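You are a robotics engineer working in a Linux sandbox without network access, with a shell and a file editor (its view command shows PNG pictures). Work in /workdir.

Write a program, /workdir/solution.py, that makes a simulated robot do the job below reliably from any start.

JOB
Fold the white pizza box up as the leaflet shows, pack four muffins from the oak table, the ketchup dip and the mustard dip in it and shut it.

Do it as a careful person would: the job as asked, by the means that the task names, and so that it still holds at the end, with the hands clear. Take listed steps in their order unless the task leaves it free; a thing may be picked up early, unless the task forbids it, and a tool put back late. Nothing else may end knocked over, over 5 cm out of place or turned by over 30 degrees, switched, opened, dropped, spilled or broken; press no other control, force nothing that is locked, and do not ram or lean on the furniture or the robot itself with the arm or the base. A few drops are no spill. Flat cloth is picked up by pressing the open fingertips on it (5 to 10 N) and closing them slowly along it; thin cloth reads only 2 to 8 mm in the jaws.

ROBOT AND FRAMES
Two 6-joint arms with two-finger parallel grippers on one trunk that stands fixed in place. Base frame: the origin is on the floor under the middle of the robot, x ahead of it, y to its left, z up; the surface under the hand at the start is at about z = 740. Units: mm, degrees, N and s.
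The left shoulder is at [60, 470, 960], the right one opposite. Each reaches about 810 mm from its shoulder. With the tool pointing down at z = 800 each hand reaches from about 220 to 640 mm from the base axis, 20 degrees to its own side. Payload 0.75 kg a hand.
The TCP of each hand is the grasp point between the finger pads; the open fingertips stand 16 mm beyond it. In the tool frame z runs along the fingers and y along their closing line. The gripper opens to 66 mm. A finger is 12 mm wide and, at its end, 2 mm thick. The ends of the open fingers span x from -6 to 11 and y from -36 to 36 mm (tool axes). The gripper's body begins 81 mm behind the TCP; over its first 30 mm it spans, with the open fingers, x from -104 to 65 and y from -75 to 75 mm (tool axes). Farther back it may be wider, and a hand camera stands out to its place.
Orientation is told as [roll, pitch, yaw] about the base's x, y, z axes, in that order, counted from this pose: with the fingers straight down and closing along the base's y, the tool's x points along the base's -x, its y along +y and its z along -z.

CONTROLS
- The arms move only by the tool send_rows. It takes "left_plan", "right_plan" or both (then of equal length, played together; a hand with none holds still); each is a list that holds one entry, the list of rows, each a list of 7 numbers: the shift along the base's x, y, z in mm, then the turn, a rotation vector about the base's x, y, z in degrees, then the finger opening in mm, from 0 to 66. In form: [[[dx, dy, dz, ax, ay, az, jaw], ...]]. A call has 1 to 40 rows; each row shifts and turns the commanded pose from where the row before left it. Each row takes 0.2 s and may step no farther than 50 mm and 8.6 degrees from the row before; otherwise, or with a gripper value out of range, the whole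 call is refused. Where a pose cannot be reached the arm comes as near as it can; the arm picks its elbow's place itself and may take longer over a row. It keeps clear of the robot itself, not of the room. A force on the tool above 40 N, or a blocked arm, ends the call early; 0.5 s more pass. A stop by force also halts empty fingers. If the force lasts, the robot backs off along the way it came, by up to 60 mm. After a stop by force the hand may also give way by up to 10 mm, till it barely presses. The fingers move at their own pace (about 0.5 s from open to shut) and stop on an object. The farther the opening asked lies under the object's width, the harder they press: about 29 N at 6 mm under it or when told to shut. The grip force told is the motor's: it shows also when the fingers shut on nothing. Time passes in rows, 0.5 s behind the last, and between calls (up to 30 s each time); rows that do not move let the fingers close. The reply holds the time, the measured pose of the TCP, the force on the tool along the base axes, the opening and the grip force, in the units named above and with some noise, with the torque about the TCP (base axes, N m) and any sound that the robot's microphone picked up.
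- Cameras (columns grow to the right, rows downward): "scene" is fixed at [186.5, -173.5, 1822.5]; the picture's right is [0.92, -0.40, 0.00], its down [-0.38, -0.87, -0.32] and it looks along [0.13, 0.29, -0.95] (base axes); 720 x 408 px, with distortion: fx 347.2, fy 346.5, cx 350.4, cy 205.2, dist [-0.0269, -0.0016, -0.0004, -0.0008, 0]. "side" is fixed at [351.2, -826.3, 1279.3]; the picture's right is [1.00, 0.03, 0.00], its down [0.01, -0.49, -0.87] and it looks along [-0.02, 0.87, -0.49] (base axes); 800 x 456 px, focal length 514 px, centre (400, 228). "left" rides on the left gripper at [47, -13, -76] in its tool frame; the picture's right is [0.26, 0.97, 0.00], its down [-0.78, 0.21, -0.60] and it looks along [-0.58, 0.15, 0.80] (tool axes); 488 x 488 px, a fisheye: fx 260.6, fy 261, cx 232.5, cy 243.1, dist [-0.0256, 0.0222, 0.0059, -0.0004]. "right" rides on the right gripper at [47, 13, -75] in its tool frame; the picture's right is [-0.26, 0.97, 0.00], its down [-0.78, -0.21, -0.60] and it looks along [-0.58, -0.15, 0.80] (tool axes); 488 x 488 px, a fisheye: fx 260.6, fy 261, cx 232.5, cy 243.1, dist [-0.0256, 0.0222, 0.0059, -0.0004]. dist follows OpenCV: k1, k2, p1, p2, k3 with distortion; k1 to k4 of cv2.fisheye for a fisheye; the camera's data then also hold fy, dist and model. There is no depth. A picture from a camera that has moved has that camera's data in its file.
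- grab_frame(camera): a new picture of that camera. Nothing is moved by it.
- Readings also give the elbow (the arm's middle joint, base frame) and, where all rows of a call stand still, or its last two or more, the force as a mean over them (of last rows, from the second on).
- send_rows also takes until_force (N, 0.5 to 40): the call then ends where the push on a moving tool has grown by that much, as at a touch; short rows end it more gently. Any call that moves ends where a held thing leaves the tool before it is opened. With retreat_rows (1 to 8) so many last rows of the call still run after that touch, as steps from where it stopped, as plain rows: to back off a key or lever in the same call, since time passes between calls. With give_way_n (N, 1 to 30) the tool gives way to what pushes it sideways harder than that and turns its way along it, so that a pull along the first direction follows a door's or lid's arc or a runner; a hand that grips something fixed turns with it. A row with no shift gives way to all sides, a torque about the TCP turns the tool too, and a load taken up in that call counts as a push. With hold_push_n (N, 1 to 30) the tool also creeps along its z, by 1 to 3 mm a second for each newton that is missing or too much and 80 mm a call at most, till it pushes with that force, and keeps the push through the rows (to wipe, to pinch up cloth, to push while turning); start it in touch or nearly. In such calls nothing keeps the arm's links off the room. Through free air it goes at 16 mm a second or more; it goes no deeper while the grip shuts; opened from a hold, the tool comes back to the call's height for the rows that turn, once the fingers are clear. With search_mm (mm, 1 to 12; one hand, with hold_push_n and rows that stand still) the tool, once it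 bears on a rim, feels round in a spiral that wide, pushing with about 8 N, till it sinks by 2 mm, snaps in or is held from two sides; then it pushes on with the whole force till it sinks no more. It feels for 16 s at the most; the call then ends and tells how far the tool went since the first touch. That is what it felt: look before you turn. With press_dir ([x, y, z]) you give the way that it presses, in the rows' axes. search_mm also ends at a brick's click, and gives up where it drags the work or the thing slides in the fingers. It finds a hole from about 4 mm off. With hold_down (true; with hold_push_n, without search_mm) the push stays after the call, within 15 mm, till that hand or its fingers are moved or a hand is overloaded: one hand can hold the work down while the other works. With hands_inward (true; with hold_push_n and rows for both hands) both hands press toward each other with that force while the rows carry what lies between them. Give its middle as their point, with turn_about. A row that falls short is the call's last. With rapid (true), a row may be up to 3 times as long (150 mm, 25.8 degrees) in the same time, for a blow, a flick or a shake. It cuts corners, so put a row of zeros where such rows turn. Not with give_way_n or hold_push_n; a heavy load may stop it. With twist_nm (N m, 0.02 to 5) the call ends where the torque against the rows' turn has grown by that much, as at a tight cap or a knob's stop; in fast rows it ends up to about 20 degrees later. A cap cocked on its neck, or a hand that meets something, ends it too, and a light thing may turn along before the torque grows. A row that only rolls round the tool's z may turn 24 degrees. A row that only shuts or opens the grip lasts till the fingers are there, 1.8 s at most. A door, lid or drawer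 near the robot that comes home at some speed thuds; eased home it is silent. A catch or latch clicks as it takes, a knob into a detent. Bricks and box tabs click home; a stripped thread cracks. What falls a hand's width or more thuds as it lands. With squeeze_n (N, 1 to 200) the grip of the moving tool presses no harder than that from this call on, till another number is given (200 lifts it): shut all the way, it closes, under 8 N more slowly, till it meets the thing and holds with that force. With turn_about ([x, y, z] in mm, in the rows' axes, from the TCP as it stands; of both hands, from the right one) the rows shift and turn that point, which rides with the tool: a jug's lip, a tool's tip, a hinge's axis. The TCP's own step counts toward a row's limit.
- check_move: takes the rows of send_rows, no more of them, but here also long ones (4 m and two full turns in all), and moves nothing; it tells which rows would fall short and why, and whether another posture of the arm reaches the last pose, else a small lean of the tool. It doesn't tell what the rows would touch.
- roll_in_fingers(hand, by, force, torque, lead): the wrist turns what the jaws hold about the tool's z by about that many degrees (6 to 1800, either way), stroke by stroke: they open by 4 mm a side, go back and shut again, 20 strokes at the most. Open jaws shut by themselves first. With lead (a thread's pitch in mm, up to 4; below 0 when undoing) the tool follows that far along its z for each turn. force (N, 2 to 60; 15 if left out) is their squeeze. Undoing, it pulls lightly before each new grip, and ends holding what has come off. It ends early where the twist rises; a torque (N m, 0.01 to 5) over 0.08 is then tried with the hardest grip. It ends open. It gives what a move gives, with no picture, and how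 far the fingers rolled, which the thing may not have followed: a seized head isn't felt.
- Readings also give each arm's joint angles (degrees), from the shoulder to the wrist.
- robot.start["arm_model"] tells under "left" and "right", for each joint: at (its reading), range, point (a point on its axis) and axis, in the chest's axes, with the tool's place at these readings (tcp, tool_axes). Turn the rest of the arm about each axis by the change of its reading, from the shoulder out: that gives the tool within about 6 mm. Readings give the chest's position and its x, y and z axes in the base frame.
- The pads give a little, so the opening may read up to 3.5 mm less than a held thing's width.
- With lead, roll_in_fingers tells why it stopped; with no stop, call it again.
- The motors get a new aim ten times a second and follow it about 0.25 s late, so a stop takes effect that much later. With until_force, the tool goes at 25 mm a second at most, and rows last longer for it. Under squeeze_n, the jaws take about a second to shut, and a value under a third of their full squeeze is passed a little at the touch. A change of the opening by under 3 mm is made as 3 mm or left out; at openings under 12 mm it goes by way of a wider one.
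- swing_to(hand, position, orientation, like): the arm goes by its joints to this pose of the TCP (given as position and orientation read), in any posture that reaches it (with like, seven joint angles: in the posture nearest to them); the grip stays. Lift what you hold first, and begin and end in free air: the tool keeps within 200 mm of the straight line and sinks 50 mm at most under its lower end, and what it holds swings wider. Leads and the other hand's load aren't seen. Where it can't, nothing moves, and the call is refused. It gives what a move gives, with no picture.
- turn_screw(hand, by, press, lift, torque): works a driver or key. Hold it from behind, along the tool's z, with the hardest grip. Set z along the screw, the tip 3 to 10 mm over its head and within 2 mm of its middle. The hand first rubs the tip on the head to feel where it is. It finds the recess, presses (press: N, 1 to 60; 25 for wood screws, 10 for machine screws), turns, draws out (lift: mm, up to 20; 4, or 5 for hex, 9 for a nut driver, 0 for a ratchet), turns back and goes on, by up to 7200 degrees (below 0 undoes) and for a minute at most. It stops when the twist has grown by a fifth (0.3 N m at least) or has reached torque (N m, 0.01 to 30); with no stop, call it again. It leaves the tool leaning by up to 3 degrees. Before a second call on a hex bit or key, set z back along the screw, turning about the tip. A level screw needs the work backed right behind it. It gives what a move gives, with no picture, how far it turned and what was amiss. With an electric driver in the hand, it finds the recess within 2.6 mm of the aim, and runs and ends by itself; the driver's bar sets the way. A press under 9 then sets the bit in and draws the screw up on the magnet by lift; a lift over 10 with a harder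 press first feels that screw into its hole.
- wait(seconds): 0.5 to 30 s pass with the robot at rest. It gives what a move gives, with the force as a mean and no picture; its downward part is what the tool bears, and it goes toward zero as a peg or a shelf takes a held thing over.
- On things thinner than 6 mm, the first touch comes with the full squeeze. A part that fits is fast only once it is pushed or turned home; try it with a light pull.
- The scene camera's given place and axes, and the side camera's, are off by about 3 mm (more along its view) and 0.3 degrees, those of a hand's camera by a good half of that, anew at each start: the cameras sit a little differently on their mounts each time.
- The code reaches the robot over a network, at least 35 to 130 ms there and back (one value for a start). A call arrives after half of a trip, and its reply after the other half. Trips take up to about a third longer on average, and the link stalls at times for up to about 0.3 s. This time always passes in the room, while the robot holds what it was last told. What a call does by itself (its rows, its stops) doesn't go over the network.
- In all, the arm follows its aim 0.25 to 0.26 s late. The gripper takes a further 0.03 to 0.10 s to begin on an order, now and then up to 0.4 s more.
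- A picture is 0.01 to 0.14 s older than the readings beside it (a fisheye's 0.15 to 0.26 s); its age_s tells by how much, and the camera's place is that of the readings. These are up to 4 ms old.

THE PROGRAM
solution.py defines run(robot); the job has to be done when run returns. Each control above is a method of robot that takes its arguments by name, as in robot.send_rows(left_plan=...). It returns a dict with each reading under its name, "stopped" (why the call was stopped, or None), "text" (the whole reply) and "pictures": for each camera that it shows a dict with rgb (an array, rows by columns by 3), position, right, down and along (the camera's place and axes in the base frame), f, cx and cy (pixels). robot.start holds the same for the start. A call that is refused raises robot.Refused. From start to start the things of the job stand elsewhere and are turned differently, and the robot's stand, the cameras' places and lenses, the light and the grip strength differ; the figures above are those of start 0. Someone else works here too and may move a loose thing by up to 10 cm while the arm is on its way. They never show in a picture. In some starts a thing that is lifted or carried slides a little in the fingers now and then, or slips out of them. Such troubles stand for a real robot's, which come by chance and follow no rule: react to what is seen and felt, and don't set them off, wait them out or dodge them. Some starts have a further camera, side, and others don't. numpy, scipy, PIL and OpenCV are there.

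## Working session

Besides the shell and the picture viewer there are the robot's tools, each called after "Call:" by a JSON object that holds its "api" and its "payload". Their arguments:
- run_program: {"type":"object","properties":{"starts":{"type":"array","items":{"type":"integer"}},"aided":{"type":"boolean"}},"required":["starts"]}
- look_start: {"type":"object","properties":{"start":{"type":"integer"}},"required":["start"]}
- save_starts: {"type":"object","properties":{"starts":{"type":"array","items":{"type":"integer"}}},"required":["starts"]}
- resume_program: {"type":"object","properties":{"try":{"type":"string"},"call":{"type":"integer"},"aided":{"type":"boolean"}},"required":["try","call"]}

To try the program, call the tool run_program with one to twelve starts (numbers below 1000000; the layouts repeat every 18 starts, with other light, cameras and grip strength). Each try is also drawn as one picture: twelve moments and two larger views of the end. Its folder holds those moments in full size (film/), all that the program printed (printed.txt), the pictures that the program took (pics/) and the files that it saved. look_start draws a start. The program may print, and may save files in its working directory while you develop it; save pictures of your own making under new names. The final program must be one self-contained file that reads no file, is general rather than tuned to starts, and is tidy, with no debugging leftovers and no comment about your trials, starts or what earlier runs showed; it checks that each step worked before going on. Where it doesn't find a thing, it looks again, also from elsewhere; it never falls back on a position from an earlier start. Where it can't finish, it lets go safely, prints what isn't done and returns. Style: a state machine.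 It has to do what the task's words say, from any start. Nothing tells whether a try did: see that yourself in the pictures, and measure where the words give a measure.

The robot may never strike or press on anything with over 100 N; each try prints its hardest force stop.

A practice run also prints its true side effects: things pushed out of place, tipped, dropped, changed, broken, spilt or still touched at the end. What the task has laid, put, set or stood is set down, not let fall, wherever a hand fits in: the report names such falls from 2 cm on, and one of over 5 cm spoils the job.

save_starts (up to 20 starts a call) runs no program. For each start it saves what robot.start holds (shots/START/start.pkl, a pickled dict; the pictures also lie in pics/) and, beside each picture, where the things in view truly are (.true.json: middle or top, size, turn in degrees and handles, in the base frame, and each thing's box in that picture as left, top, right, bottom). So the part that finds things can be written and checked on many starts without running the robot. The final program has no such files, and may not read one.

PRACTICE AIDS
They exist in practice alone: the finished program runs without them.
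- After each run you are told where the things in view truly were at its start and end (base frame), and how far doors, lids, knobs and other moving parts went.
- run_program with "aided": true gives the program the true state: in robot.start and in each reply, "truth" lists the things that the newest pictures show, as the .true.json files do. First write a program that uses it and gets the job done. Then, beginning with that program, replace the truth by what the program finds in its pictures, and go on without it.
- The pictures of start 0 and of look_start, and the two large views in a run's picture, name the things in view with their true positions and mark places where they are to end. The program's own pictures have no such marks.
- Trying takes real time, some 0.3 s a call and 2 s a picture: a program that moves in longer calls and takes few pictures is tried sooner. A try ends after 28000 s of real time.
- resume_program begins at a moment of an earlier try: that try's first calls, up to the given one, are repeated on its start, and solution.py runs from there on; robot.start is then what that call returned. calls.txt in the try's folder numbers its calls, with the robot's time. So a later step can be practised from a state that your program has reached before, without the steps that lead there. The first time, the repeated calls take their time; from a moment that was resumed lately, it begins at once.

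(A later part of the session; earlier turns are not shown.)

```bash
cd /workdir && cat src2/a_core.py src2/d_items.py
```

```text
import re
from collections import Counter
from contextlib import suppress
from enum import Enum
from typing import NamedTuple

import numpy as np
import cv2
from scipy.ndimage import map_coordinates
from scipy.optimize import least_squares
from scipy.spatial.transform import Rotation

TABLE = 740.0
CARD = 3.0
FLOOR = TABLE + CARD


class Failed(Exception):
    """A step that did not work."""


def check(condition, trouble):
    if not condition:
        raise Failed(trouble)


# ---------------------------------------------------------------- geometry

def vec(*a):
    return np.array(a, float)


def unit(v):
    v = np.asarray(v, float)
    return v / np.linalg.norm(v, axis=-1, keepdims=True)


def sind(a):
    return np.sin(np.radians(a))


def cosd(a):
    return np.cos(np.radians(a))


def atand(y, x):
    return np.degrees(np.arctan2(y, x))


def rx(a):
    return np.array([[1, 0, 0], [0, cosd(a), -sind(a)], [0, sind(a), cosd(a)]])


def ry(a):
    return np.array([[cosd(a), 0, sind(a)], [0, 1, 0], [-sind(a), 0, cosd(a)]])


def rz(a):
    return np.array([[cosd(a), -sind(a), 0], [sind(a), cosd(a), 0], [0, 0, 1]])


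def turn(v):
    return cv2.Rodrigues(np.radians(np.asarray(v, float)))[0]


def turn_of(R):
    return Rotation.from_matrix(R).as_rotvec(degrees=True)


DOWN = np.diag([-1.0, 1.0, -1.0])
X, Y, UP = np.eye(3)


def robust_step(residual, x, sigma, prior, prior_sigma, rounds=3):
    """Gauss-Newton rounds on residuals with a Cauchy loss and a Gaussian prior."""
    W = np.diag(1 / np.asarray(prior_sigma, float) ** 2)
    for _ in range(rounds):
        e = residual(x)
        J = np.stack([(residual(x + d * 0.01) - e) / 0.01 for d in np.eye(len(x))], 1)
        w = 1 / (sigma ** 2 + e ** 2)
        x = x - np.linalg.solve(J.T @ (w[:, None] * J) + W, J.T @ (w * e) + W @ (x - prior))
    return x


# -------------------------------------------------------------------- arms

HANDS = ("left", "right")
TIP = vec(4.5, 0, 15.5)                       # middle of the fingertips' ends, tool frame
JOINT_LOW = vec(-172, -100, 12, -172, 6, -172)
JOINT_HIGH = vec(172, 68, 170, 172, 122, 172)
STIFFNESS = vec(150, 250, 230, 60, 150, 30)    # N m per radian
CAL_SIGMA = vec(*[0.5] * 3, *[2.0] * 3, *[0.25] * 3, *[5.0] * 3, *[0.25] * 3, *[1.8] * 3)


def shift_between(a, b):
    """The shift and the turn of the TCP between two poses of the fingertips."""
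    return np.r_[(b[0] - b[1] @ TIP) - (a[0] - a[1] @ TIP), turn_of(b[1] @ a[1].T)]


class Arm:
    """One arm: its kinematics, its calibration and the command it was last given.

    Poses are those of the fingertips' middle. `cal` holds the joints' zero
    errors, the turn and shift of the arm's foot, and those of the camera's mount.
    """

    def __init__(self, name, start):
        self.name = name
        self.sign = -1 if name == "left" else 1
        self.shoulder = vec(60, -470 * self.sign, 960)
        self.cal = np.zeros(18)
        self.jaw = 66.0
        camera = start["pictures"][name]
        self.read(start)
        self.mount_R = self.read_R.T @ camera_axes(camera)
        self.mount_p = vec(47.05, 12.3 * self.sign, -75.45) - TIP
        self.restart(self.q)

    def read(self, reply):
        angles = reply[self.name + "_orientation"]
        self.read_R = Rotation.from_euler("xyz", angles, degrees=True).as_matrix() @ DOWN
        self.read_p = np.array(reply[self.name + "_position"]) + self.read_R @ TIP
        q = np.array(reply[self.name + "_joint angles"], float)[[0, 1, 3, 4, 5, 6]]
        fine = self.solve(self.read_p, self.read_R)
        self.q = fine if fine is not None and np.abs(fine - q).max() < 3 else q
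        self.width = reply[self.name + "_width"]
        self.grip = reply[self.name + "_finger_force"]

    def restart(self, aim):
        """Take the command to be these joint angles, with no push."""
        self.aim = aim
        self.slack, self.strain, self.push = np.zeros(6), np.zeros(6), np.zeros(3)
        self.cmd = self.links(self.aim + self.lead(self.aim))[2:]

    def links(self, q):
        upper = rz(self.sign * q[0]) @ ry(q[1])
        elbow = self.shoulder + upper @ vec(60, 0, 300)
        fore = upper @ ry(q[2])
        wrist = elbow + 300 * fore[:, 2]
        R = fore @ rz(self.sign * q[3]) @ ry(q[4]) @ rz(self.sign * q[5])
        return elbow, wrist, wrist + R @ (TIP + vec(0, 0, 200)), R

    def solve(self, p, R):
        w = p - R @ (TIP + vec(0, 0, 200)) - self.shoulder
        reach, upper, crook = np.linalg.norm(w), np.hypot(60, 300), atand(60, 300)
        if not 50 < reach < upper + 300:
            return None
        heading = atand(w[1], w[0])
        lift = np.degrees(np.arccos((upper ** 2 + reach ** 2 - 300 ** 2) / (2 * upper * reach)))
        bend = np.degrees(np.arccos((reach ** 2 - upper ** 2 - 300 ** 2) / (600 * upper)))
        q2, q3 = atand(np.hypot(w[0], w[1]), w[2]) - lift - crook, bend + crook
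        M = (rz(heading) @ ry(q2 + q3)).T @ R
        return vec(self.sign * heading, q2, q3, self.sign * atand(M[1, 2], M[0, 2]),
                   np.degrees(np.arccos(np.clip(M[2, 2], -1, 1))), self.sign * atand(M[2, 1], -M[2, 0]))

    def pose(self, q=None, cal=None):
        """The true pose at these joint readings."""
        cal = self.cal if cal is None else cal
        p, R = self.links((self.q if q is None else q) + cal[:6])[2:]
        foot = turn(cal[6:9])
        return self.shoulder + foot @ (p - self.shoulder) + cal[9:12], foot @ R

    def joints(self, p, R):
        """The joint readings for a true pose, or None out of reach."""
        foot = turn(self.cal[6:9])
        q = self.solve(self.shoulder + foot.T @ (p - self.cal[9:12] - self.shoulder), foot.T @ R)
        if q is None:
            return None
        q = q - self.cal[:6]
        return q if (q > JOINT_LOW).all() and (q < JOINT_HIGH).all() else None

    def reaches(self, p, R):
        """Whether the arm gets to a pose without stretching straight."""
        q = self.joints(p, R)
        return q is not None and q[2] > 40

    def heading(self, p):
        return atand(p[1] - self.shoulder[1], p[0] - self.shoulder[0])

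    def camera(self, q, cal=None):
        cal = self.cal if cal is None else cal
        p, R = self.pose(q, cal)
        return R @ turn(cal[12:15]) @ self.mount_R, p + R @ (self.mount_p + cal[15:18])

    def between(self, qa, qb, t):
        """Joints part of the way along a straight line, with the wrist rolling evenly."""
        q = qa + t * (qb - qa)
        (pa, Ra), (pb, Rb) = self.pose(qa), self.pose(qb)
        for _ in range(2):
            R = frame(Ra[:, 2] + t * (Rb[:, 2] - Ra[:, 2]), self.pose(q)[1][:, 1])
            straight = self.joints(pa + t * (pb - pa), R)
            if straight is None:
                break
            q = np.r_[straight[:5], q[5]]
        return q

    def torque(self, q, force):
        """The joint torques with which the fingertips exert this force."""
        tip = self.links(q)[2]
        return np.array([(self.links(q + 0.01 * d)[2] - tip) @ force for d in np.eye(6)]) / np.radians(10)

    def lead(self, q):
        """How far the command must lie ahead of the joints to beat their friction and sag, and to push."""
        lever = np.hypot(*(self.links(q)[1] - self.shoulder)[:2]) / 400
        band = vec(0.17, 0.46 + 0.65 * lever, 0.44, 0.15, 0.2, 0.17)
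        return band * self.slack + vec(0, -1.27 * lever, -0.3, 0, 0, 0) + self.strain

    def row(self, aim, jaw, push):
        """The row that takes the joints to `aim`, where the fingertips exert the force `push`."""
        strain = np.degrees(self.torque(aim, push) / STIFFNESS) if push.any() else np.zeros(6)
        self.slack = np.clip(self.slack + (aim - self.aim + 0.5 * (strain - self.strain)) / 0.15, -1, 1)
        self.aim, self.jaw, self.push, self.strain = aim, jaw, push, strain
        before, self.cmd = self.cmd, self.links(aim + self.lead(aim))[2:]
        return np.r_[shift_between(before, self.cmd), jaw]


# ----------------------------------------------------------------- cameras

def camera_axes(picture):
    return Rotation.from_matrix(np.array([picture["right"], picture["down"], picture["along"]]).T).as_matrix()


class View:
    """A picture with the camera's model and pose."""

    def __init__(self, picture, arm=None):
        self.arm = arm
        self.rgb = cv2.GaussianBlur(np.asarray(picture["rgb"], np.float32), (0, 0), 0.7)
        self.R, self.p = camera_axes(picture), np.array(picture["position"], float)
        self.focal = vec(picture["f"], picture.get("fy", picture["f"]))
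        self.centre = vec(picture["cx"], picture["cy"])
        self.dist = np.r_[picture.get("dist", []), np.zeros(5)]
        self.fisheye = picture.get("model") == "fisheye"
        self.clear = np.ones(self.rgb.shape[:2], np.float32)
        if arm:
            R = self.R @ arm.mount_R.T
            q = arm.solve(self.p - R @ arm.mount_p, R)
            self.q = q if q is not None and np.abs(q - arm.q).max() < 5 else arm.q
            self.width = arm.width
            self.place()
            self.mask_hand()

    def place(self, cal=None):
        self.R, self.p = self.arm.camera(self.q, cal)

    def mask_hand(self):
        """Blank out the hand's own fingers and body, and the fisheye's dark corners."""
        h, w = self.clear.shape
        y, x = np.mgrid[:h, :w]
        self.clear[np.hypot(x - self.centre[0], y - self.centre[1]) > 1.08 * self.focal[0]] = 0
        self.clear[int(self.centre[1] + 0.72 * self.focal[1]):] = 0
        for side in (1, -1):
            for part in finger_parts(self.width, side):
                a, b = np.triu_indices(len(part), 1)
                t = np.linspace(0, 1, 8)[:, None, None]
                points = (part[a] * t + part[b] * (1 - t)).reshape(-1, 3)
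                uv = self.project(points, self.arm.mount_R, self.arm.mount_p + self.arm.cal[15:18])
                hull = cv2.convexHull(uv.round().astype(np.int32))
                cv2.fillConvexPoly(self.clear, hull, 0)
                cv2.polylines(self.clear, [hull], True, 0, 14)

    def project(self, P, R=None, p=None):
        Q = (np.asarray(P, float) - (self.p if p is None else p)) @ (self.R if R is None else R)
        k = self.dist
        if self.fisheye:
            r = np.hypot(Q[..., 0], Q[..., 1]) + 1e-9
            t = np.arctan2(r, Q[..., 2])
            t2 = np.minimum(t * t, 2.5)
            xy = Q[..., :2] * (t * (1 + t2 * (k[0] + t2 * (k[1] + t2 * (k[2] + t2 * k[3])))) / r)[..., None]
        else:
            x, y = np.moveaxis(Q[..., :2] / np.maximum(Q[..., 2:], 1e-3), -1, 0)
            r2 = np.minimum(x * x + y * y, 3)
            s = 1 + r2 * (k[0] + r2 * (k[1] + r2 * k[4]))
            xy = np.stack([x * s + 2 * k[2] * x * y + k[3] * (r2 + 2 * x * x),
                           y * s + k[2] * (r2 + 2 * y * y) + 2 * k[3] * x * y], -1)
        return xy * self.focal + self.centre

    def sample(self, uv):
        """Colours at these pixels, and whether each shows the room."""
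        flat = np.clip(uv, -1e4, 1e4).reshape(-1, uv.shape[-2], 2).astype(np.float32)
        rgb = cv2.remap(self.rgb, flat, None, cv2.INTER_LINEAR)
        clear = cv2.remap(self.clear, flat, None, cv2.INTER_LINEAR) > 0.99
        return rgb.reshape(*uv.shape[:-1], 3), clear.reshape(uv.shape[:-1])

    def plan(self, xs, ys, z):
        """The picture as a map of the level z: rows go along x, columns along y."""
        return self.sample(self.project(np.stack(np.broadcast_arrays(xs[:, None], ys, z), -1)))


def finger_parts(width, side):
    """Convex pieces of one finger, in the fingertip frame."""
    y = width / 2
    blade = [(-5, y - 0.5, 0), (5, y - 0.5, 0), (-5, y + 1.5, 0), (5, y + 1.5, 0), (-30, y + 5, -70),
             (26, y + 5, -70), (-30, y + 26, -70), (26, y + 26, -70), (-26, y + 26, -58), (22, y + 26, -58)]
    block = [(x, y + d, z) for x in (-30, 26) for d in (4, 26) for z in (-68, -94)]
    return [np.array(part, float) * (1, side, 1) for part in (blade, block)]


# ----------------------------------------------------- muffins and dip cups

CELL = 2.0


def ring_means(image, inner, outer, sectors=1):
    """The mean of a map over each sector of a ring round every cell."""
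    n = int(outer / CELL) + 1
    x, y = np.mgrid[-n:n + 1, -n:n + 1] * CELL
    ring = (np.hypot(x, y) >= inner) & (np.hypot(x, y) <= outer)
    sector = np.floor(atand(y, x) * sectors / 360) % sectors
    kernels = [(ring & (sector == k)).astype(np.float32) for k in range(sectors)]
    return np.array([cv2.filter2D(image, -1, k / k.sum()) for k in kernels])


def tints(rgb):
    """How yellow, how red and how pale each colour is."""
    total = rgb.sum(-1) + 15
    return (rgb[..., 1] - rgb[..., 2]) / total, (rgb[..., 0] - rgb[..., 1]) / total, (rgb[..., 2] + 5) / total


class Item(NamedTuple):
    kind: str
    point: np.ndarray


def apart(points, items):
    """How far points are from the nearest of these items."""
    return np.min([np.linalg.norm(points - other, axis=-1) for other in [vec(9999, 0)] + [i.point for i in items]], 0)


def find_items(view, low, high, ground=TABLE):
    """The muffins and dips that stand between two corners of the table, the plainest first."""
    xs, ys = np.arange(low[0] - 36, high[0] + 36, CELL), np.arange(low[1] - 36, high[1] + 36, CELL)
    rgb, seen = view.plan(xs, ys, ground + 27)
    yellow, red, pale = tints(rgb)
    whole = ring_means(seen.astype(np.float32), 0, 26)[0] > 0.97
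    crust = ring_means(yellow, 11, 19, 6)
    dome = np.sort(crust - ring_means(yellow, 28, 34, 6), 0)[1]
    dot = cv2.dilate(ring_means(red, 0, 4)[0], np.ones((7, 7))) - ring_means(red, 13, 20)[0]
    muffin = np.minimum(dome / 0.035, np.minimum(dot / 0.04, (crust.min(0) - 0.07) / 0.035)) + dome
    lid = ring_means(pale, 19, 24, 6)
    label = ring_means(pale, 0, 14, 3).max(0)
    bright = ring_means(rgb[..., 2], 19, 24, 6).min(0) / (ring_means(rgb[..., 2], 0, 14)[0] + 10)
    dip = np.minimum((lid.min(0) - label) / 0.05, bright / 1.3)
    score = np.maximum(muffin, dip) * whole
    found = []
    while score.max() > 1:
        i, j = np.unravel_index(score.argmax(), score.shape)
        kind = "muffin"
        if dip[i, j] > 1:
            patch = np.s_[max(i - 5, 0):i + 6, max(j - 5, 0):j + 6]
            kind = "mustard" if yellow[patch].mean() > 0.5 * red[patch].mean() else "ketchup"
        point = centre_item(view, kind, vec(xs[i], ys[j]), ground)
        if point is not None:
            found.append(Item(kind, point))
        score[max(i - 17, 0):i + 18, max(j - 17, 0):j + 18] = 0
    return found


def centre_item(view, kind, point, ground):
    """Fit a circle to a muffin's dome or to a dip's label. Returns its middle, or None if it is no such circle."""
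    radius, height = (23.5, 22.5) if kind == "muffin" else (17.0, 31.0)
    angles = np.arange(0, 360, 10.0)
    out = np.c_[cosd(angles), sind(angles)]
    for reach in (8, 4):
        r = np.arange(radius - reach - 2, radius + reach + 2.01, 0.5)
        xy = point + out[:, None] * r[:, None]
        rgb, seen = view.sample(view.project(np.dstack([xy, np.full(xy.shape[:2], ground + height)])))
        yellow, _, pale = tints(rgb)
        inside = yellow * np.sqrt(rgb[..., 0]) if kind == "muffin" else -pale
        fall = (inside[:, :-6] - inside[:, 6:]) * seen.all(1)[:, None]
        edge, x = r[3 + fall.argmax(1)], vec(0, 0, radius)
        ok = fall.max(1) > 0.25 * np.median(fall.max(1))
        x = robust_step(lambda c: (edge - out @ c[:2] - c[2]) * ok, x, 1.0, x, vec(10, 10, 2))
        point = point + x[:2]
    fits = ok & (np.abs(edge - out @ x[:2] - x[2]) < 2.5)
    return point if fits.mean() > 0.6 and abs(x[2] - radius) < 3.5 else None


# ---------------------------------------------------------------- the table

class Table:
    """Where the scene camera shows the oak top, bare or under the box and the items."""

    def __init__(self, view, box, items):
        self.corner = vec(100, -800)
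        xs, ys = np.arange(self.corner[0], 900, CELL), np.arange(self.corner[1], 800, CELL)
        rgb, seen = view.plan(xs, ys, TABLE)
        ahead = seen & (np.abs(xs[:, None] - 430) < 130) & (np.abs(ys) < 450)
        oak = np.median(rgb[ahead & (paleness(rgb) < np.percentile(paleness(rgb)[ahead], 50))], 0)
        top = seen & (np.linalg.norm(unit(rgb + 1) - unit(oak), axis=-1) < 0.09) & (rgb[..., 0] > 0.5 * oak[0])
        top = top.astype(np.uint8)
        for P in box.corners():
            outline = self.cell(P[:, :2])[:, ::-1].copy()
            cv2.fillPoly(top, [outline], 1)
            cv2.polylines(top, [outline], True, 1, int(16 / CELL))
        for item in items:
            cv2.circle(top, self.cell(item.point)[::-1].tolist(), int(45 / CELL), 1, -1)
        top = cv2.morphologyEx(top, cv2.MORPH_CLOSE, np.ones((5, 5), np.uint8))
        self.distance = cv2.distanceTransform(top, cv2.DIST_L2, 5) * CELL

    def cell(self, xy):
        return np.round((xy - self.corner) / CELL).astype(np.int32)

    def room(self, xy):
        """How far these points are from the table's edges and from whatever else stands on it."""
        return self.distance[tuple(self.cell(xy).T)]
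```

```bash
cd /workdir && cat src2/b_box.py src2/c_calib.py src2/f_keys.py
```

```text
# ------------------------------------------------------------------ the box

def mirrored(half):
    return half + [(-x, y) for x, y in half[::-1]]


def cut_out():
    """The blank's panels: for each its parent, a point on its crease, the way out from there and its outline.

    The box's frame has its origin in the middle of the bottom's upper face, y toward the front wall and z up.
    """
    panels = {
        "bottom": (None, (0, 0), (0, 1), mirrored([(91.5, 96.6), (91.5, -96.6)])),
        "front": ("bottom", (0, 96.6), (0, 1), mirrored([(93.2, 153.7), (93.2, 96.6)])),
        "rim": ("front", (0, 153.7), (0, 1), mirrored([(88.9, 160.3), (88.9, 153.7)])),
        "inner": ("rim", (0, 160.3), (0, 1), mirrored([(86.1, 215.9), (88.9, 160.3)])),
        "back": ("bottom", (0, -96.6), (0, -1), mirrored([(92, -96.6), (92, -153.4)])),
        "lid": ("back", (0, -153.4), (0, -1), mirrored([(86.8, -153.4), (86.8, -336.8)])),
        "flap": ("lid", (0, -336.8), (0, -1), mirrored([(82.2, -336.8), (70.6, -384.8)])),
    }
    tab = np.array([(33, 215.9), (33, 218.9), (67, 218.9), (67, 215.9)])
    side = np.array([(91.5, 93.6), (148.8, 93.6), (148.8, -93.6), (91.5, -93.6)])
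    ear = np.array([(94.8, 93.3), (94.8, 153.6), (136.7, 153.6), (146.8, 133.4), (146.8, 93.3)])
    wing = np.array([(86.8, -161), (98, -162.6), (106, -168), (118, -182), (136, -213.6), (136, -310.8), (86.8, -329.7)])
    for s in (1, -1):
        panels["tab", s] = ("inner", (0, 215.9), (0, 1), tab * (s, 1))
        panels["side", s] = ("bottom", (91.5 * s, 0), (s, 0), side * (s, 1))
        panels["wing", s] = ("lid", (86.8 * s, 0), (s, 0), wing * (s, 1))
        for t in (1, -1):
            panels["ear", s, t] = (("side", s), (0, 93.3 * t), (0, t), ear * (s, t))
    return panels


def sides_of(outline):
    """The two ends and the outward normal of each side of a convex outline."""
    a = np.c_[outline, np.zeros(len(outline))]
    b = np.roll(a, -1, 0)
    normal = unit(np.cross(b - a, UP))
    return a, b, normal * np.sign((a[0] - a.mean(0)) @ normal[0])


PANELS = cut_out()
SIDES = [sides_of(panel[3]) for panel in PANELS.values()]
EDGE_PANEL, EDGE_POINT, EDGE_NORMAL = map(np.array, zip(*[
    (k, a + unit(b - a) * t, normal) for k, sides in enumerate(SIDES) for a, b, normal in zip(*sides)
    for length in [np.linalg.norm(b - a)] if length > 8 for t in np.linspace(2.5, length - 2.5, int(length / 4))]))


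def paleness(rgb):
    return (rgb[..., 2] + 4) / (rgb[..., 0] + 4)


def find_edges(view, uv, normal, reach):
    """Search along each pixel's normal for the step from card to the room.

    Returns where the picture would show such a step, where it does, and at which pixels.
    """
    s = np.arange(-reach - 3, reach + 3.01, 0.5)
    rgb, clear = view.sample(uv[:, None] + s[:, None] * normal[:, None])
    if not clear.any():
        return clear[:, 0], clear[:, 0], uv
    red = rgb[..., 0]
    white = rgb[..., 2] - min(np.percentile(paleness(rgb)[clear], 20), 0.6) * red

    def at(a, shift):
        return a[:, 6 + shift:len(s) - 6 + shift]

    step = at(white, -2) - at(white, 2)
    is_edge = at(clear, -5) & at(clear, 5) & (at(white, -5) > 0.13 * at(red, -5)) & (at(white, 5) < 0.5 * at(white, -5))
    score = step * is_edge / (at(white, -5).clip(0) + 25)
    best, rows = score.argmax(1), np.arange(len(uv))
    found = (score[rows, best] > 0.15) & (best > 0) & (best < score.shape[1] - 1)
    best = np.clip(best, 1, score.shape[1] - 2)
    y0, y1, y2 = (step[rows, best + k] for k in (-1, 0, 1))
    fine = np.clip(0.5 * (y0 - y2) / np.minimum(y0 - 2 * y1 + y2, -1e-3), -1, 1)
    middle = len(s) // 2
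    shown = clear[:, middle - 5] & clear[:, middle + 5] & (red[:, middle - 5] > 0.4 * np.median(red[clear]))
    return shown, found, uv + (s[6 + best] + 0.5 * fine)[:, None] * normal


class Edges(NamedTuple):
    """Points of the box's outline that one picture shows, and how many were looked for."""
    view: View
    panel: np.ndarray
    point: np.ndarray
    uv: np.ndarray
    normal: np.ndarray
    sought: int

    def errors(self, frames, *camera):
        R, t = frames
        P = np.einsum("nij,nj->ni", R[self.panel], self.point) + t[self.panel]
        return ((self.view.project(P, *camera) - self.uv) * self.normal).sum(1)


class Box:
    """Where the box lies, as (x, y, heading), and how far each of its creases is folded."""

    def __init__(self, pose, angles=()):
        self.pose = vec(*pose)
        self.angles = dict.fromkeys(PANELS, 0.0)
        self.angles.update(angles)

    @property
    def axes(self):
        return rz(self.pose[2])

    def place(self, P):
        return np.asarray(P, float) @ self.axes.T + vec(*self.pose[:2], FLOOR)

    def local(self, P):
        return (P - vec(*self.pose[:2], FLOOR)) @ self.axes

    def varied(self, x, free):
        return Box(x[:3], {**self.angles, **dict(zip(free, x[3:]))})

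    def frames(self):
        """The turn and the shift that take each panel from the flat blank to its place."""
        frames = {"bottom": (self.axes, self.place((0, 0, 0)))}
        for name, (parent, point, out, _) in list(PANELS.items())[1:]:
            R, t = frames[parent]
            pivot, bend = vec(*point, -CARD / 2), turn(self.angles[name] * vec(out[1], -out[0], 0))
            frames[name] = R @ bend, t + R @ (pivot - bend @ pivot)
        return tuple(map(np.array, zip(*frames.values())))

    def corners(self):
        return [sides[0] @ R.T + t for sides, R, t in zip(SIDES, *self.frames())]

    def edges(self, view, reach):
        """Look for the box's outline in a picture, up to `reach` mm from where it should be."""
        R, t = self.frames()
        eye = np.einsum("kij,ki->kj", R, view.p - t)
        face = np.where(eye[:, 2] > -CARD / 2, 0, -CARD)

        def on_card(Q):
            hit = np.zeros(len(Q), bool)
            for k, (a, _, normal) in enumerate(SIDES):
                ray = (Q - view.p) @ R[k]
                way = (face[k] - eye[k, 2]) / (ray[:, 2] + 1e-9)
                hit |= (way > 0) & ((eye[k] + way[:, None] * ray) @ normal.T < (a * normal).sum(1)).all(1)
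            return hit

        point = EDGE_POINT + face[EDGE_PANEL, None] * UP
        P, N, T = (np.einsum("nij,nj->ni", R[EDGE_PANEL], v) for v in (point, EDGE_NORMAL, np.cross(EDGE_NORMAL, UP)))
        P += t[EDGE_PANEL]
        pixel = np.linalg.norm(P - view.p, axis=1, keepdims=True) / view.focal[0]
        out = unit(np.cross(T, P - view.p))
        out *= pixel * np.sign((out * N).sum(1, keepdims=True))
        use = on_card(P - 2.5 * out) & ~on_card(P + 0.5 * out) & ~on_card(P + 4 * out)
        uv = view.project(P[use])
        normal = unit((view.project(P[use] + T[use]) - uv)[:, ::-1] * (1, -1) + 1e-9)
        normal *= np.sign(((view.project(P[use] + out[use]) - uv) * normal).sum(1))[:, None]
        shown, found, uv = find_edges(view, uv, normal, np.clip(round(reach / np.median(pixel)), 2, 30))
        return Edges(view, EDGE_PANEL[use][found], point[use][found], uv[found], normal[found], (shown | found).sum())

    def match(self, views, reach=2.0):
        """How many points of the outline the pictures bear out, and how many they should."""
        edges = [self.edges(view, reach) for view in views]
        return sum(len(e.uv) for e in edges), sum(e.sought for e in edges)

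    def fits(self, views, share):
        found, sought = self.match(views)
        return found > max(80, share * sought)

    def score(self, views):
        found, sought = self.match(views, 3.0)
        return found - 0.4 * sought

    def fit(self, views, free=(), reaches=(14, 8, 4, 2)):
        """The box that fits the pictures best, with its pose and the angles named in `free` let loose."""
        x = guess = np.r_[self.pose, [self.angles[name] for name in free]]
        for reach in reaches:
            edges = [self.varied(x, free).edges(view, reach) for view in views]

            def errors(y):
                frames = self.varied(y, free).frames()
                return np.concatenate([e.errors(frames) for e in edges])

            x = robust_step(errors, x, max(0.5, reach / 5), guess, [10, 10, 3] + [3] * len(free))
        return self.varied(x, free)

    def scan(self, views, name, angles):
        """The box with that one of these angles at a crease which the pictures bear out best."""
        boxes = [Box(self.pose, {**self.angles, name: angle}) for angle in angles]
        return max(boxes, key=lambda box: box.score(views))

    def search(self, view, turns):
        """Match the box's shape, turned by each of these angles, over the whole table in one picture."""
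        cell = 6.0
        xs, ys = np.arange(-200, 1000, cell), np.arange(-800, 800, cell)
        rgb, seen = view.plan(xs, ys, FLOOR)
        pale, light = paleness(rgb), rgb.max(-1)
        ahead = seen & (xs[:, None] > 220) & (xs[:, None] < 620) & (np.abs(ys) < 450)
        wood = ahead & (pale < np.percentile(pale[ahead], 40))
        card = np.clip((pale - np.median(pale[wood]) - 0.2) / 0.12, -1, 1)
        card *= seen & (light > 0.7 * np.median(light[wood]))
        best = (-1.0, None)
        for heading in self.pose[2] + turns:
            box = Box((*self.pose[:2], heading), self.angles)
            middle, mask = box.place((0, -84, 0))[:2], np.zeros((111, 111), np.uint8)
            for P in box.corners():
                shadow = view.p + (P - view.p) * (FLOOR - view.p[2]) / (P[:, 2:] - view.p[2])
                cv2.fillPoly(mask, [((shadow[:, :2] - middle) / cell + 55)[:, ::-1].round().astype(np.int32)], 1)
            ring = cv2.dilate(mask, np.ones((7, 7), np.uint8)) - mask
            edge = mask - cv2.erode(mask, np.ones((7, 7), np.uint8))
            template = (mask / mask.sum() + edge / edge.sum() - ring / ring.sum()).astype(np.float32)
            _, top, _, (j, i) = cv2.minMaxLoc(cv2.matchTemplate(card.astype(np.float32), template, cv2.TM_CCORR))
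            if top > best[0]:
                best = (top, box.pose + vec(*(vec(xs[i + 55], ys[j + 55]) - middle), 0))
        return Box(best[1], self.angles).fit([view], reaches=(24, 15, 9, 6))


# ------------------------------------------------------------- calibration

FINGER_EDGE = np.array([(-12.7, 2.7, -20), (-0.2, -0.7, 14.4), (9.6, -0.4, 15.0), (15.9, 17.0, -20)]) - TIP


def fit_mount(views):
    """How far the hand's camera sits off its given place, from the outline of the fingertips."""
    arm, shift = views[0].arm, np.zeros(3)
    P, T = [], []
    for side in (1, -1):
        corners = (FINGER_EDGE + (0, views[0].width / 2, 0)) * (1, side, 1)
        for k, ts in enumerate((np.linspace(0.08, 0.92, 12), np.linspace(0.2, 0.8, 6), np.linspace(0.08, 0.92, 12))):
            P += [corners[k] + (corners[k + 1] - corners[k]) * t for t in ts]
            T += [(corners[k + 1] - corners[k]) * side] * len(ts)
    P, T = np.array(P), np.array(T)
    light = np.mean([v.rgb.max(2) for v in views], 0)

    def pixels(points, x):
        return views[0].project(points, arm.mount_R, arm.mount_p + x)

    for reach in (14, 8, 4, 2):
        uv = pixels(P, shift)
        normal = unit((pixels(P + 0.01 * T, shift) - uv)[:, ::-1] * (1, -1))
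        normal *= np.sign((pixels(P[14] * (1, 0, 1), shift) - uv[14]) @ normal[14])
        s = np.arange(-reach - 1, reach + 1.01, 0.25)
        line = uv[:, None] + s[:, None] * normal[:, None]
        profile = map_coordinates(light, [line[..., 1], line[..., 0]], order=1)
        rise = profile[:, 8:] - profile[:, :-8]
        edge, ok = uv + s[4 + rise.argmax(1)][:, None] * normal, rise.max(1) > 15
        shift = robust_step(lambda x: ((pixels(P, x) - edge) * normal).sum(1) * ok,
                            shift, max(0.4, reach / 5), np.zeros(3), [2.0] * 3)
    return shift


def fit_camera(view, box, reaches, turn_sigma, shift_sigma):
    """Move one picture's camera till the box's outline fits."""
    R0, p0, x, frames = view.R, view.p, np.zeros(6), box.frames()
    for reach in reaches:
        edges = box.edges(view, reach)
        x = robust_step(lambda y: edges.errors(frames, turn(y[:3]) @ R0, p0 + y[3:]),
                        x, max(0.5, reach / 4), np.zeros(6), [turn_sigma] * 3 + [shift_sigma] * 3)
        view.R, view.p = turn(x[:3]) @ R0, p0 + x[3:]


def calibrate(arms, views, box):
    """Fit both arms' errors and the blank's pose to the hands' pictures of it. Returns the blank."""
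    for view in views:
        fit_camera(view, box, (24, 16, 10, 6, 4, 2), 2.5, 8)
    mounts = [fit_mount([v for v in views if v.arm is arm]) for arm in arms]
    prior = np.concatenate([np.r_[np.zeros(15), m] for m in mounts] + [box.pose])
    sigma = np.concatenate([np.r_[CAL_SIGMA[:15], [0.3] * 3] for _ in arms] + [vec(8, 8, 1)])
    x = np.concatenate([np.r_[arm.cal[:15], m] for arm, m in zip(arms, mounts)] + [box.pose])
    for reach, noise in ((2, 8.0), (5, 2.0), (3, 1.0), (2, 0.6), (2, 0.6)):
        edges = [box.edges(view, reach) for view in views]

        def errors(y):
            cal, frames = dict(zip(arms, y[:-3].reshape(2, -1))), box.varied(y[-3:], ()).frames()
            return np.concatenate([e.errors(frames, *e.view.arm.camera(e.view.q, cal[e.view.arm])) for e in edges])

        x = robust_step(errors, x, noise, prior, sigma / 3)
        box = box.varied(x[-3:], ())
        for arm, cal in zip(arms, x[:-3].reshape(2, -1)):
            arm.cal = cal
        for view in views:
            view.place()
    return box


# ------------------------------------------ hand poses, in the box's frame

TOUCH = 1.0                                    # the pads touch this far ahead of the fingertips
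WALL = 93.3                                    # the middle of the doubled front wall


def resting(arm, x, y, lean=27, jaw=50):
    """Both open fingertips on the flat card, the hand leaning back to its own side."""
    return Key(vec(x, y, 1.2 + 5.5 * sind(lean)), tool(leaning(90 * arm.sign, lean), X, -arm.sign * Y), jaw)


def prodding(y, z, lean, push=(0, 0), jaw=0):
    """The right hand's fingertips in the box's middle plane, pointing toward the front wall."""
    return Key(vec(0, y, z), tool(leaning(90, lean), vec(0, cosd(lean), sind(lean)), -X), jaw, vec(0, *push))


def pegging(y, z, push=(0, 0)):
    """The left hand's open fingertips side by side, reaching in low over the front wall."""
    return Key(vec(0, y, z), tool(leaning(-90, 60), X, UP), 50, vec(0, *push))


def on_flap(rise, angle, force=0):
    """Those fingertips on the flap, bent to this angle, of a lid that stands `rise` degrees open."""
    hinge, R = vec(-96.6, 55.3) + rz(rise)[:2, :2] @ (183.4, 0), rz(rise - angle)[:2, :2]
    return pegging(*(hinge + R @ (33, 3.5)), R @ (0, -force))


def front_pad(y, z, tilt, jaw, inward=0.0, upward=0.0):
    """The left hand's jaws across the front wall's crease, with the outer fingertip at y and z."""
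    out = Y * cosd(tilt) - UP * sind(tilt)
    return Key(vec(0, y, z + TOUCH) - out * jaw / 2, tool(leaning(-90, tilt), out, -X), jaw, vec(0, -inward, upward))


def inner_pad(y, z, tilt, jaw, inward=0.0, upward=0.0):
    """The same, with the inner fingertip there."""
    return front_pad(y + jaw * cosd(tilt), z - jaw * sind(tilt), tilt, jaw, inward, upward)


def on_wall(z, jaw=0, tilt=0):
    """The left hand's jaws about the front wall, with the box tipped forward by `tilt`."""
    R, pivot = rx(-tilt), vec(0, 98, -CARD)
    return Key(pivot + R @ (vec(0, WALL, z) - pivot), R @ tool(-UP, Y, -X), jaw)


def under_lid(angle, radius):
    """The right hand's shut fingertips under the lid, at that angle and distance from the back crease."""
    return prodding(-96.6 - radius * cosd(angle), radius * sind(angle) - 1.5, 68)


def cupping(rise, force=0, jaw=66, way=None):
    """One right fingertip behind the back wall and one `way` up the lid, which stands `rise` degrees open."""
    lean = np.clip(rise + 5, 50, 68)
    if way is None:
        way = min((jaw * cosd(lean) - 2 + 2.5 * sind(rise)) / cosd(rise), 60)
    p = vec(-96.6, 55.3) + rz(rise)[:2, :2] @ (way, 2.5) - vec(cosd(lean), sind(lean)) * jaw / 2
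    return prodding(*p, lean, (force * sind(rise), -force * cosd(rise)), jaw)


class Side:
    """A side wall (s = 1: the far one) as a hand that leans toward its own side works it at this y."""
    DEPTH = 57.3

    def __init__(self, s, y, lean):
        self.point, self.out, self.along, self.lean = vec(91.5 * s, y, 0), s * X, s * Y, lean

    def pad(self, r, z, tilt, jaw, inward=0.0, upward=0.0):
        """The low corner of the outer finger's pad r out from the crease and z above the card."""
        out, up = self.out * cosd(tilt) - UP * sind(tilt), UP * cosd(tilt) + self.out * sind(tilt)
        R = tool(-up * cosd(self.lean) - self.along * sind(self.lean), out, self.along)
        p = self.point + r * self.out + (z + TOUCH) * UP - out * jaw / 2 + up * 5.5 * sind(self.lean)
        return Key(p, R, jaw, upward * UP - inward * self.out)

    def landing(self, gap, z, inward=0.0, upward=0.0):
        """That pad upright, `gap` outside the flat wall's free edge."""
        return self.pad(self.DEPTH + gap, z, 5, 60, inward, upward)

    def lifting(self, angle, force):
        """That pad pressed against the wall's free edge, which it has raised to this angle."""
        c, s = cosd(angle), sind(angle)
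        return self.pad(self.DEPTH * c, self.DEPTH * s - 3, 5, 60, force * c + 3 * s, min(angle - 3, 3) * c - force * s)

    def sweeping(self, angle, force):
        """That pad behind the wall, which it holds at this angle."""
        slope = max(angle, 80)
        r = self.DEPTH * cosd(angle) + 1.5 * sind(angle) - 11 * cosd(slope)
        z = self.DEPTH * sind(angle) - 1.5 * cosd(angle) - 11 * sind(slope) - 1.5
        tilt, jaw = np.interp(angle, (15, 40), (5, 10)), np.interp(angle, (80, 100), (60, 30))
        return self.pad(r, max(z, -1.0), tilt, jaw, force * sind(slope), force * cosd(slope))


def pinching(name, angles, point, pointing, camera, lean=(0, 0, 0)):
    """Shut jaws on a panel; the point and the two directions are given on the flat blank."""
    R, t = (part[list(PANELS).index(name)] for part in Box((0, 0, 0), angles).frames())
    down = R @ pointing + lean
    down -= (down @ R[:, 2]) * R[:, 2]
    return Key(R @ vec(*point, -CARD / 2) + t - FLOOR * UP, tool(down, R[:, 2], R @ camera), 0)
```

```bash
cd /workdir && cat src2/x_dev.py; cat lg.sh; cat ed.py; ls runs | tail -12; ls runs/074_start43
```

```text
# ---- development only
import pickle, base64, sys, time
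np.set_printoptions(precision=1, suppress=True, linewidth=220)
LOG = open('log.txt', 'w')
def say(*a): print(re.sub(r' +', ' ', ' '.join(map(str, a))).replace('[ ', '[').replace('. ', ' ').replace('.]', ']'), file=LOG, flush=True)
TRUE = {'left side': ('side', 1), 'right side': ('side', -1), 'left front ear': ('ear', 1, 1), 'left back ear': ('ear', 1, -1), 'right front ear': ('ear', -1, 1),
        'right back ear': ('ear', -1, -1), 'front wall': 'front', 'wall top': 'rim', 'inner wall': 'inner', 'back wall': 'back', 'lid': 'lid', 'lid flap': 'flap',
        'left lid wing': ('wing', 1), 'right lid wing': ('wing', -1)}
def short(n): return n if isinstance(n, str) else n[0] + 'FN'[n[1] < 0] + ('fb'[n[2] < 0] if len(n) > 2 else '')
class Spy:
    def __init__(s, robot): s.robot = robot; s.start = robot.start; s.Refused = robot.Refused; s.n = 0; s.angles = {}; s.shown = {}; s.box = None; s.things = []; s.t = 0; s.job = None; s.told = None
    def __getattr__(s, name):
        def call(**k):
            r = getattr(s.robot, name)(**k); s.n += 1; s.t = r.get('time_s', s.t); s.last = r
            if name == 'check_move': return r
            if r.get('truth') is not None:
                s.things = [(t['name'][:4], *t['centre'], t['tilt']) for t in r['truth'] if t['name'] == 'muffin' or 'dip' in t['name']]
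            for t in r.get('truth') or []:
                if 'now' in t and t['name'][16:] in TRUE and t['name'].startswith('white'): s.angles[TRUE[t['name'][16:]]] = t['now']
                if t['name'] == 'white pizza box': s.box = vec(*t['centre'][:2], t['yaw'] % 360 - 180, t['tilt'])
            for l in r['text'].split('\n'):
                if name != 'grab_frame' and l and not re.match('time_s|left_|right_|chest|stopped|stops so far|.*joints allow', l): say('   >>', s.n, l[:160])
            if r.get('stopped'): say('   STOP', s.n, r['stopped'][:150])
            if name != 'grab_frame' and s.job and s.job.state.name in VERBOSE: s.tell(name[:4], [a for a in s.job.arms if a.name + '_plan' in k], r)
            return r
        return call
    def news(s):
        d = {short(k): v for k, v in s.angles.items() if abs(v - s.shown.get(k, 0)) > 1.5}
        s.shown.update({k: v for k, v in s.angles.items() if short(k) in d})
        out = ' '.join('%s=%.0f' % kv for kv in d.items())
        if s.box is not None and (s.told is None or np.abs(s.box - s.told).max() > 1.5): s.told = s.box; out += ' box %s' % s.box
        return out
    def tell(s, tag, arms, r):
        out = ''
        for a in arms:
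            b = Arm.__new__(Arm); b.__dict__.update(a.__dict__); b.read(r); B = s.job.box
            out += ' %s %s off %s w%.1f f%.0f F%s' % (a.name[0], B.local(a.pose(a.aim)[0]).round(), (b.pose()[0] - a.pose(a.aim)[0]) @ B.axes, b.width, b.grip, (vec(*r[a.name + '_force']) @ B.axes).round())
        f = sys._getframe(); line = 0
        while f:
            if f.f_code.co_name == s.job.state.name.lower() or f.f_code.co_name in ('fold_side', 'bend', 'pick', 'put'): line = line or f.f_lineno
            f = f.f_back
        if arms or tag == 'wait': say('  ', s.n, 'L%d' % line, out, s.news())
VERBOSE, UNTIL, RESUME = (), None, None
def run(robot):
    spy = Spy(robot)
    if RESUME:
        job = Job.__new__(Job); d, rig, arms, spy.n, first = pickle.loads(base64.b64decode(RESUME)); job.__dict__.update(d)
        job.rig = Rig.__new__(Rig); job.rig.__dict__.update(rig); job.rig.robot = spy
        job.left, job.right = job.arms = job.rig.arms = [Arm.__new__(Arm) for a in arms]
        for a, d in zip(job.arms, arms): a.__dict__.update(d)
        job.box = Box(*job.box); job.stage = State[job.stage]; job.failures = Counter({State[k]: v for k, v in job.failures.items()})
        job.items = [Item(*i) for i in job.items]; job.packed = [Item(*i) for i in job.packed]
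        if job.table: t = Table.__new__(Table); t.corner = job.table[0]; t.distance = cv2.imdecode(job.table[1], 0).astype(float); job.table = t
        Job.first = State[first]
    else: job = Job(spy)
    spy.job = job; job.state = State.CALIBRATE
    def keep(state):
        d = {k: v for k, v in job.__dict__.items() if k not in ('rig', 'left', 'right', 'arms', 'state') and not callable(v)}
        d.update(box=(job.box.pose, job.box.angles), stage=job.stage.name, failures={k.name: v for k, v in job.failures.items()}, items=[tuple(i) for i in job.items], packed=[tuple(i) for i in job.packed],
                 table=job.table and (job.table.corner, cv2.imencode('.png', job.table.distance.clip(0, 60).astype(np.uint8))[1]))
        pickle.dump((d, {k: v for k, v in job.rig.__dict__.items() if k not in ('robot', 'arms', 'look')}, [a.__dict__ for a in job.arms], spy.n, state.name), open('st_%d.pkl' % spy.n, 'wb'))
    def wrap(state):
        f = getattr(job, state.name.lower())
        def g():
            if state.name == UNTIL: keep(state); say('UNTIL', spy.n); return State.DONE
            job.state = state; keep(state); say('==', state.name, 'call', spy.n, 't', round(spy.t), spy.news())
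            try: out = f()
            except Failed as e: say('!! FAILED', spy.n, e, spy.news()); raise
            if state.name == 'CALIBRATE': say('   pose', job.box.pose, spy.box)
            if state.name == 'PACK': say('   packed', [(i.kind[:4], *i.point.round().astype(int).tolist()) for i in job.packed])
            if state.name in ('SURVEY', 'CLEAR'): say('   goal', job.goal, [(i.kind[:4], *i.point.round().astype(int).tolist()) for i in job.items])
            return out
        setattr(job, state.name.lower(), g)
    for state in ORDER[:-1]: wrap(state)
    if RESUME and Job.first is not State.CALIBRATE:
        real = job.calibrate
        def once(): job.calibrate = real; return Job.first
        job.calibrate = once
    seen = []; look = job.rig.look
    def looked(arm=None):
        v = look(arm); seen.append((spy.n, arm.name if arm else 'scene', v.R, v.p, arm and v.width, job.box.pose.copy(), dict(job.box.angles), spy.box, dict(spy.angles), spy.things)); pickle.dump(seen, open('views.pkl', 'wb')); return v
    job.rig.look = looked
    match = Box.match
    def matched(box, views, reach=2.0):
        out = match(box, views, reach); f = sys._getframe(1)
        f = f.f_back
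        if f.f_code.co_name in ('locate', 'find_box'):
            free = f.f_locals.get('free', ())
            say('   fit', spy.n, box.pose, 'd', box.pose - spy.box[:3] if spy.box is not None else '', *['%s %.1f/%s' % (short(n), box.angles[n], spy.angles.get(n)) for n in free], *['%d/%d' % match(box, [v], reach) for v in views])
        return out
    Box.match = matched
    t0 = time.time()
    try: job.run()
    except Exception: say('!! CRASH', __import__('traceback').format_exc())
    say('END', spy.n, round(spy.t), 's; real', round(time.time() - t0), spy.news(), [(n, *job.box.local(vec(x, y, z)).round().astype(int).tolist(), t) for n, x, y, z, t in spy.things])
#!/bin/bash
# lg.sh RUN [regex to keep] : brief log of a run
cd /workdir; for d in runs/$1*; do echo "## $d"; grep -E "${2:-^==|!!|STOP|>>|fit|packed|goal|END|UNTIL}" $d/log.txt | grep -v "stops so far" | cut -c1-${W:-170}; grep -v '^$' $d/printed.txt | tail -${P:-3} | cut -c1-250; done
def sub(f, a, b, n=1):
    s = open(f).read(); assert s.count(a) >= 1, (f, a[:70]); open(f, 'w').write(s.replace(a, b) if n == 0 else s.replace(a, b, n))
def between(f, a, b, new):
    s = open(f).read(); i = s.index(a); j = s.index(b, i + 1); open(f, 'w').write(s[:i] + new + s[j:])
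A, B, C, D, R, K, G, XD = ['/workdir/src2/%s.py' % n for n in ('a_core', 'b_box', 'c_calib', 'd_items', 'e_rig', 'f_keys', 'g_job', 'x_dev')]
072_start1
072_start2
072_start3
072_start5
072_start6
073_start5
074_start40
074_start43
074_start46
074_start50
074_start52
074_start53
calls.txt
film
film.png
log.txt
pics
printed.txt
solution.py
st_0.pkl
st_104.pkl
st_128.pkl
st_154.pkl
st_180.pkl
st_197.pkl
st_208.pkl
st_224.pkl
st_247.pkl
st_275.pkl
st_289.pkl
st_30.pkl
st_347.pkl
st_357.pkl
st_36.pkl
st_360.pkl
st_440.pkl
st_80.pkl
views.pkl
```

```bash
cd /workdir && sed -n '/== PACK/,/== SHUT/p' runs/074_start43/log.txt | cut -c1-200 | sed -n '30,110p'; grep -E 'goal' runs/074_start43/log.txt
```

```text
 fit 335 [379.3 20.5 3.6] d [-4.7 -0.5 0.6] back 17.2/17.5 166/202 289/332 257/373
 337 L1456 l [300 208 52] off [-2.7 0.4 -1.5] w65.8 f0 F[-1 0 3] 
 339 L1457 
 342 L1456 l [357 183 53] off [-2.6 0.7 -3.7] w65.8 f0 F[-12 5 3] 
 344 L1457 
 346 L1468 l [357 183 8] off [-0.3 1.5 -0.1] w65.8 f0 F[-14 7 5] 
 347 L1469 l [357 183 8] off [0.7 -1.1 -0.4] w39.7 f1 F[-0 -0 2] 
!! FAILED 347 the left hand cannot reach [586 328 793] 
== RECOVER call 347 t 814 
 STOP 348 stopped in row 1 (left hand): the force on the tool changed by as much as was asked; the commanded pose now lies on the row's line, as far along as th
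 348 L1191 l [357 183 10] off [0.6 -0.9 -2.2] w39.8 f2 F[2 -2 0] 
 349 L1191 l [358 182 8] off [-0.7 0.4 -1.9] w59.8 f0 F[9 -4 -2] 
 350 L1191 l [305 205 77] off [-1.2 0.1 -5.6] w59.8 f0 F[13 -6 -4] 
 351 L1191 l [305 205 150] off [-1.5 0.9 -5.1] w59.8 f0 F[0 -0 -6] 
 352 L1191 r [1 -421 230] off [-0 -0.7 0.3] w65.9 f0 F[-1 -0 -0] 
 353 L1191 r [1 -490 288] off [-0.7 0.2 -2.2] w65.9 f0 F[-8 6 -3] 
 354 L1191 r [1 -490 288] off [-0.6 -0.3 -1.9] w65.9 f0 F[-8 5 -3] 
 fit 357 [380.2 22.5 2.9] d [-3.8 1.5 -0.1] 259/374
== SURVEY call 357 t 828 
 goal [400 10 0] [('muff', 411, 296), ('muff', 311, 296), ('muff', 494, 314), ('muff', 716, 226)]
== PACK call 360 t 830 
 361 L1504 r [-0 -420 230] off [-0.6 -1 -0.6] w59.0 f0 F[-9 2 -1] 
 363 L1505 
 fit 366 [380 20.6 3.4] d [-4 -0.4 0.4] back 16.5/17.5 0/0 283/329 255/374
 368 L1456 l [353 183 53] off [-3.7 1.3 -5.6] w65.9 f0 F[-15 6 3] 
 370 L1457 
 372 L1468 l [355 183 8] off [0.2 2.3 -1 ] w65.9 f0 F[-16 7 3] 
 373 L1469 l [355 183 8] off [2 1.2 -0 ] w39.5 f2 F[-12 6 3] 
 374 L1476 l [60 34 45] off [-1.1 0.4 -1.2] w39.4 f2 F[0 -1 2] 
 375 L1477 l [60 34 11] off [-1.5 0.2 -1.3] w39.4 f2 F[-5 7 4] 
 376 L1478 l [60 34 11] off [-1 -0.4 -1.1] w57.3 f0 F[-3 6 3] 
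 377 L1479 l [60 34 80] off [-1.1 -1.8 0.8] w65.9 f0 F[2 -3 -4] 
 378 L1480 
 380 L1516 l [60 34 80] off [-0.8 -2.1 1.6] w65.9 f0 F[1 -2 -5] 
 381 L1504 r [-0 -420 230] off [-0.5 -1.2 -0.4] w59.0 f0 F[-9 4 -1] 
 383 L1505 
 fit 386 [380.3 21.3 3.3] d [-3.7 0.3 0.3] back 16.3/17.5 69/71 266/328 226/355
 388 L1456 l [131 285 51] off [-0.7 -0.1 0.2] w65.9 f0 F[2 -2 3] 
 390 L1457 
 392 L1468 l [131 286 6] off [-0.7 1.1 0.2] w65.9 f0 F[1 -1 4] 
 393 L1469 l [131 286 6] off [-1.6 1.3 -2 ] w40.2 f1 F[1 -0 4] 
 394 L1476 l [1 34 45] off [-0.4 1.2 0.1] w40.2 f1 F[3 -1 3] 
 395 L1477 l [1 34 9] off [-0.8 0.6 -1 ] w40.2 f2 F[0 0 3] 
 396 L1478 l [1 34 9] off [-1 0.8 -1.6] w57.3 f0 F[1 -2 2] 
 397 L1479 l [1 34 80] off [-0.6 -0.8 1.3] w65.9 f0 F[-1 0 -5] 
 398 L1480 
 400 L1516 l [1 34 80] off [-0.4 -1.4 2.4] w65.9 f0 F[0 -1 -5] 
 401 L1504 r [0 -420 230] off [-0.7 -1.1 -0.2] w59.0 f0 F[9 -4 -1] 
 403 L1505 
 fit 406 [379.8 21.1 3.5] d [-4.2 0.1 0.5] back 16.3/17.5 66/67 282/328 212/355
 408 L1456 l [49 272 51] off [-1.6 0.7 1.1] w65.9 f0 F[1 -0 3] 
 410 L1457 
 412 L1468 l [48 274 6] off [-0.5 0.4 0 ] w65.9 f0 F[1 -0 4] 
 413 L1469 l [48 274 6] off [-1.3 1.7 -2 ] w38.7 f2 F[-2 2 4] 
 414 L1476 l [-53 -34 45] off [-0.8 0.9 -0.5] w38.9 f2 F[1 -2 3] 
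 415 L1477 l [-53 -34 9] off [-0.9 0.3 -1 ] w38.9 f2 F[2 -3 2] 
 416 L1478 l [-53 -34 9] off [-1.9 1.1 -2.8] w57.0 f0 F[0 1 3] 
 417 L1479 l [-53 -34 80] off [-1.4 -0.5 1.4] w65.9 f0 F[0 0 -6] 
 418 L1480 
 420 L1516 l [-53 -34 80] off [-1.2 -1.1 2.6] w65.9 f0 F[0 -1 -5] 
 421 L1504 r [-0 -420 230] off [-0.2 -0.3 0.2] w59.0 f0 F[-8 4 -1] 
 423 L1505 
 fit 426 [380.5 20.7 3.3] d [-3.5 -0.3 0.3] back 16.4/17.5 160/171 264/322 227/370
 428 L1456 l [-53 278 51] off [0 -0.1 0.6] w65.9 f0 F[1 -2 4] 
 430 L1457 
 432 L1468 l [-55 280 6] off [-0.4 0 0.1] w65.9 f0 F[2 -1 5] 
 433 L1469 l [-55 280 6] off [-0.8 0.6 -1.8] w39.0 f1 F[-0 -0 2] 
 434 L1476 l [-53 34 45] off [-1.3 2.7 -1.7] w39.0 f2 F[-1 3 3] 
 435 L1477 l [-53 34 9] off [-1 0.2 -1.4] w39.0 f3 F[0 -1 4] 
 436 L1478 l [-53 34 9] off [-0.8 -0 -1.9] w57.0 f0 F[1 -1 4] 
 437 L1479 l [-53 34 80] off [-0.1 -1.5 1.1] w65.9 f0 F[0 -2 -5] 
 438 L1480 
 440 L1516 l [-53 34 80] off [0.1 -1.6 2.4] w65.9 f0 F[1 -2 -6] 
 packed [('must', 55, -36), ('ketc', 1, -37), ('muff', 49, 33), ('muff', 1, 34), ('muff', -53, -34), ('muff', -54, 34)]
== SHUT call 440 t 935 
 goal [400 10 0] [('muff', 411, 296), ('muff', 310, 296), ('muff', 494, 314), ('muff', 663, 248), ('ketc', 504, -447), ('must', 551, -545)]
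 goal [400 10 0] [('muff', 411, 296), ('muff', 310, 296), ('muff', 494, 314), ('muff', 663, 248), ('ketc', 504, -447), ('must', 551, -545)]
 goal [400 10 0] [('muff', 411, 296), ('muff', 311, 296), ('muff', 494, 314), ('muff', 716, 226)]
```

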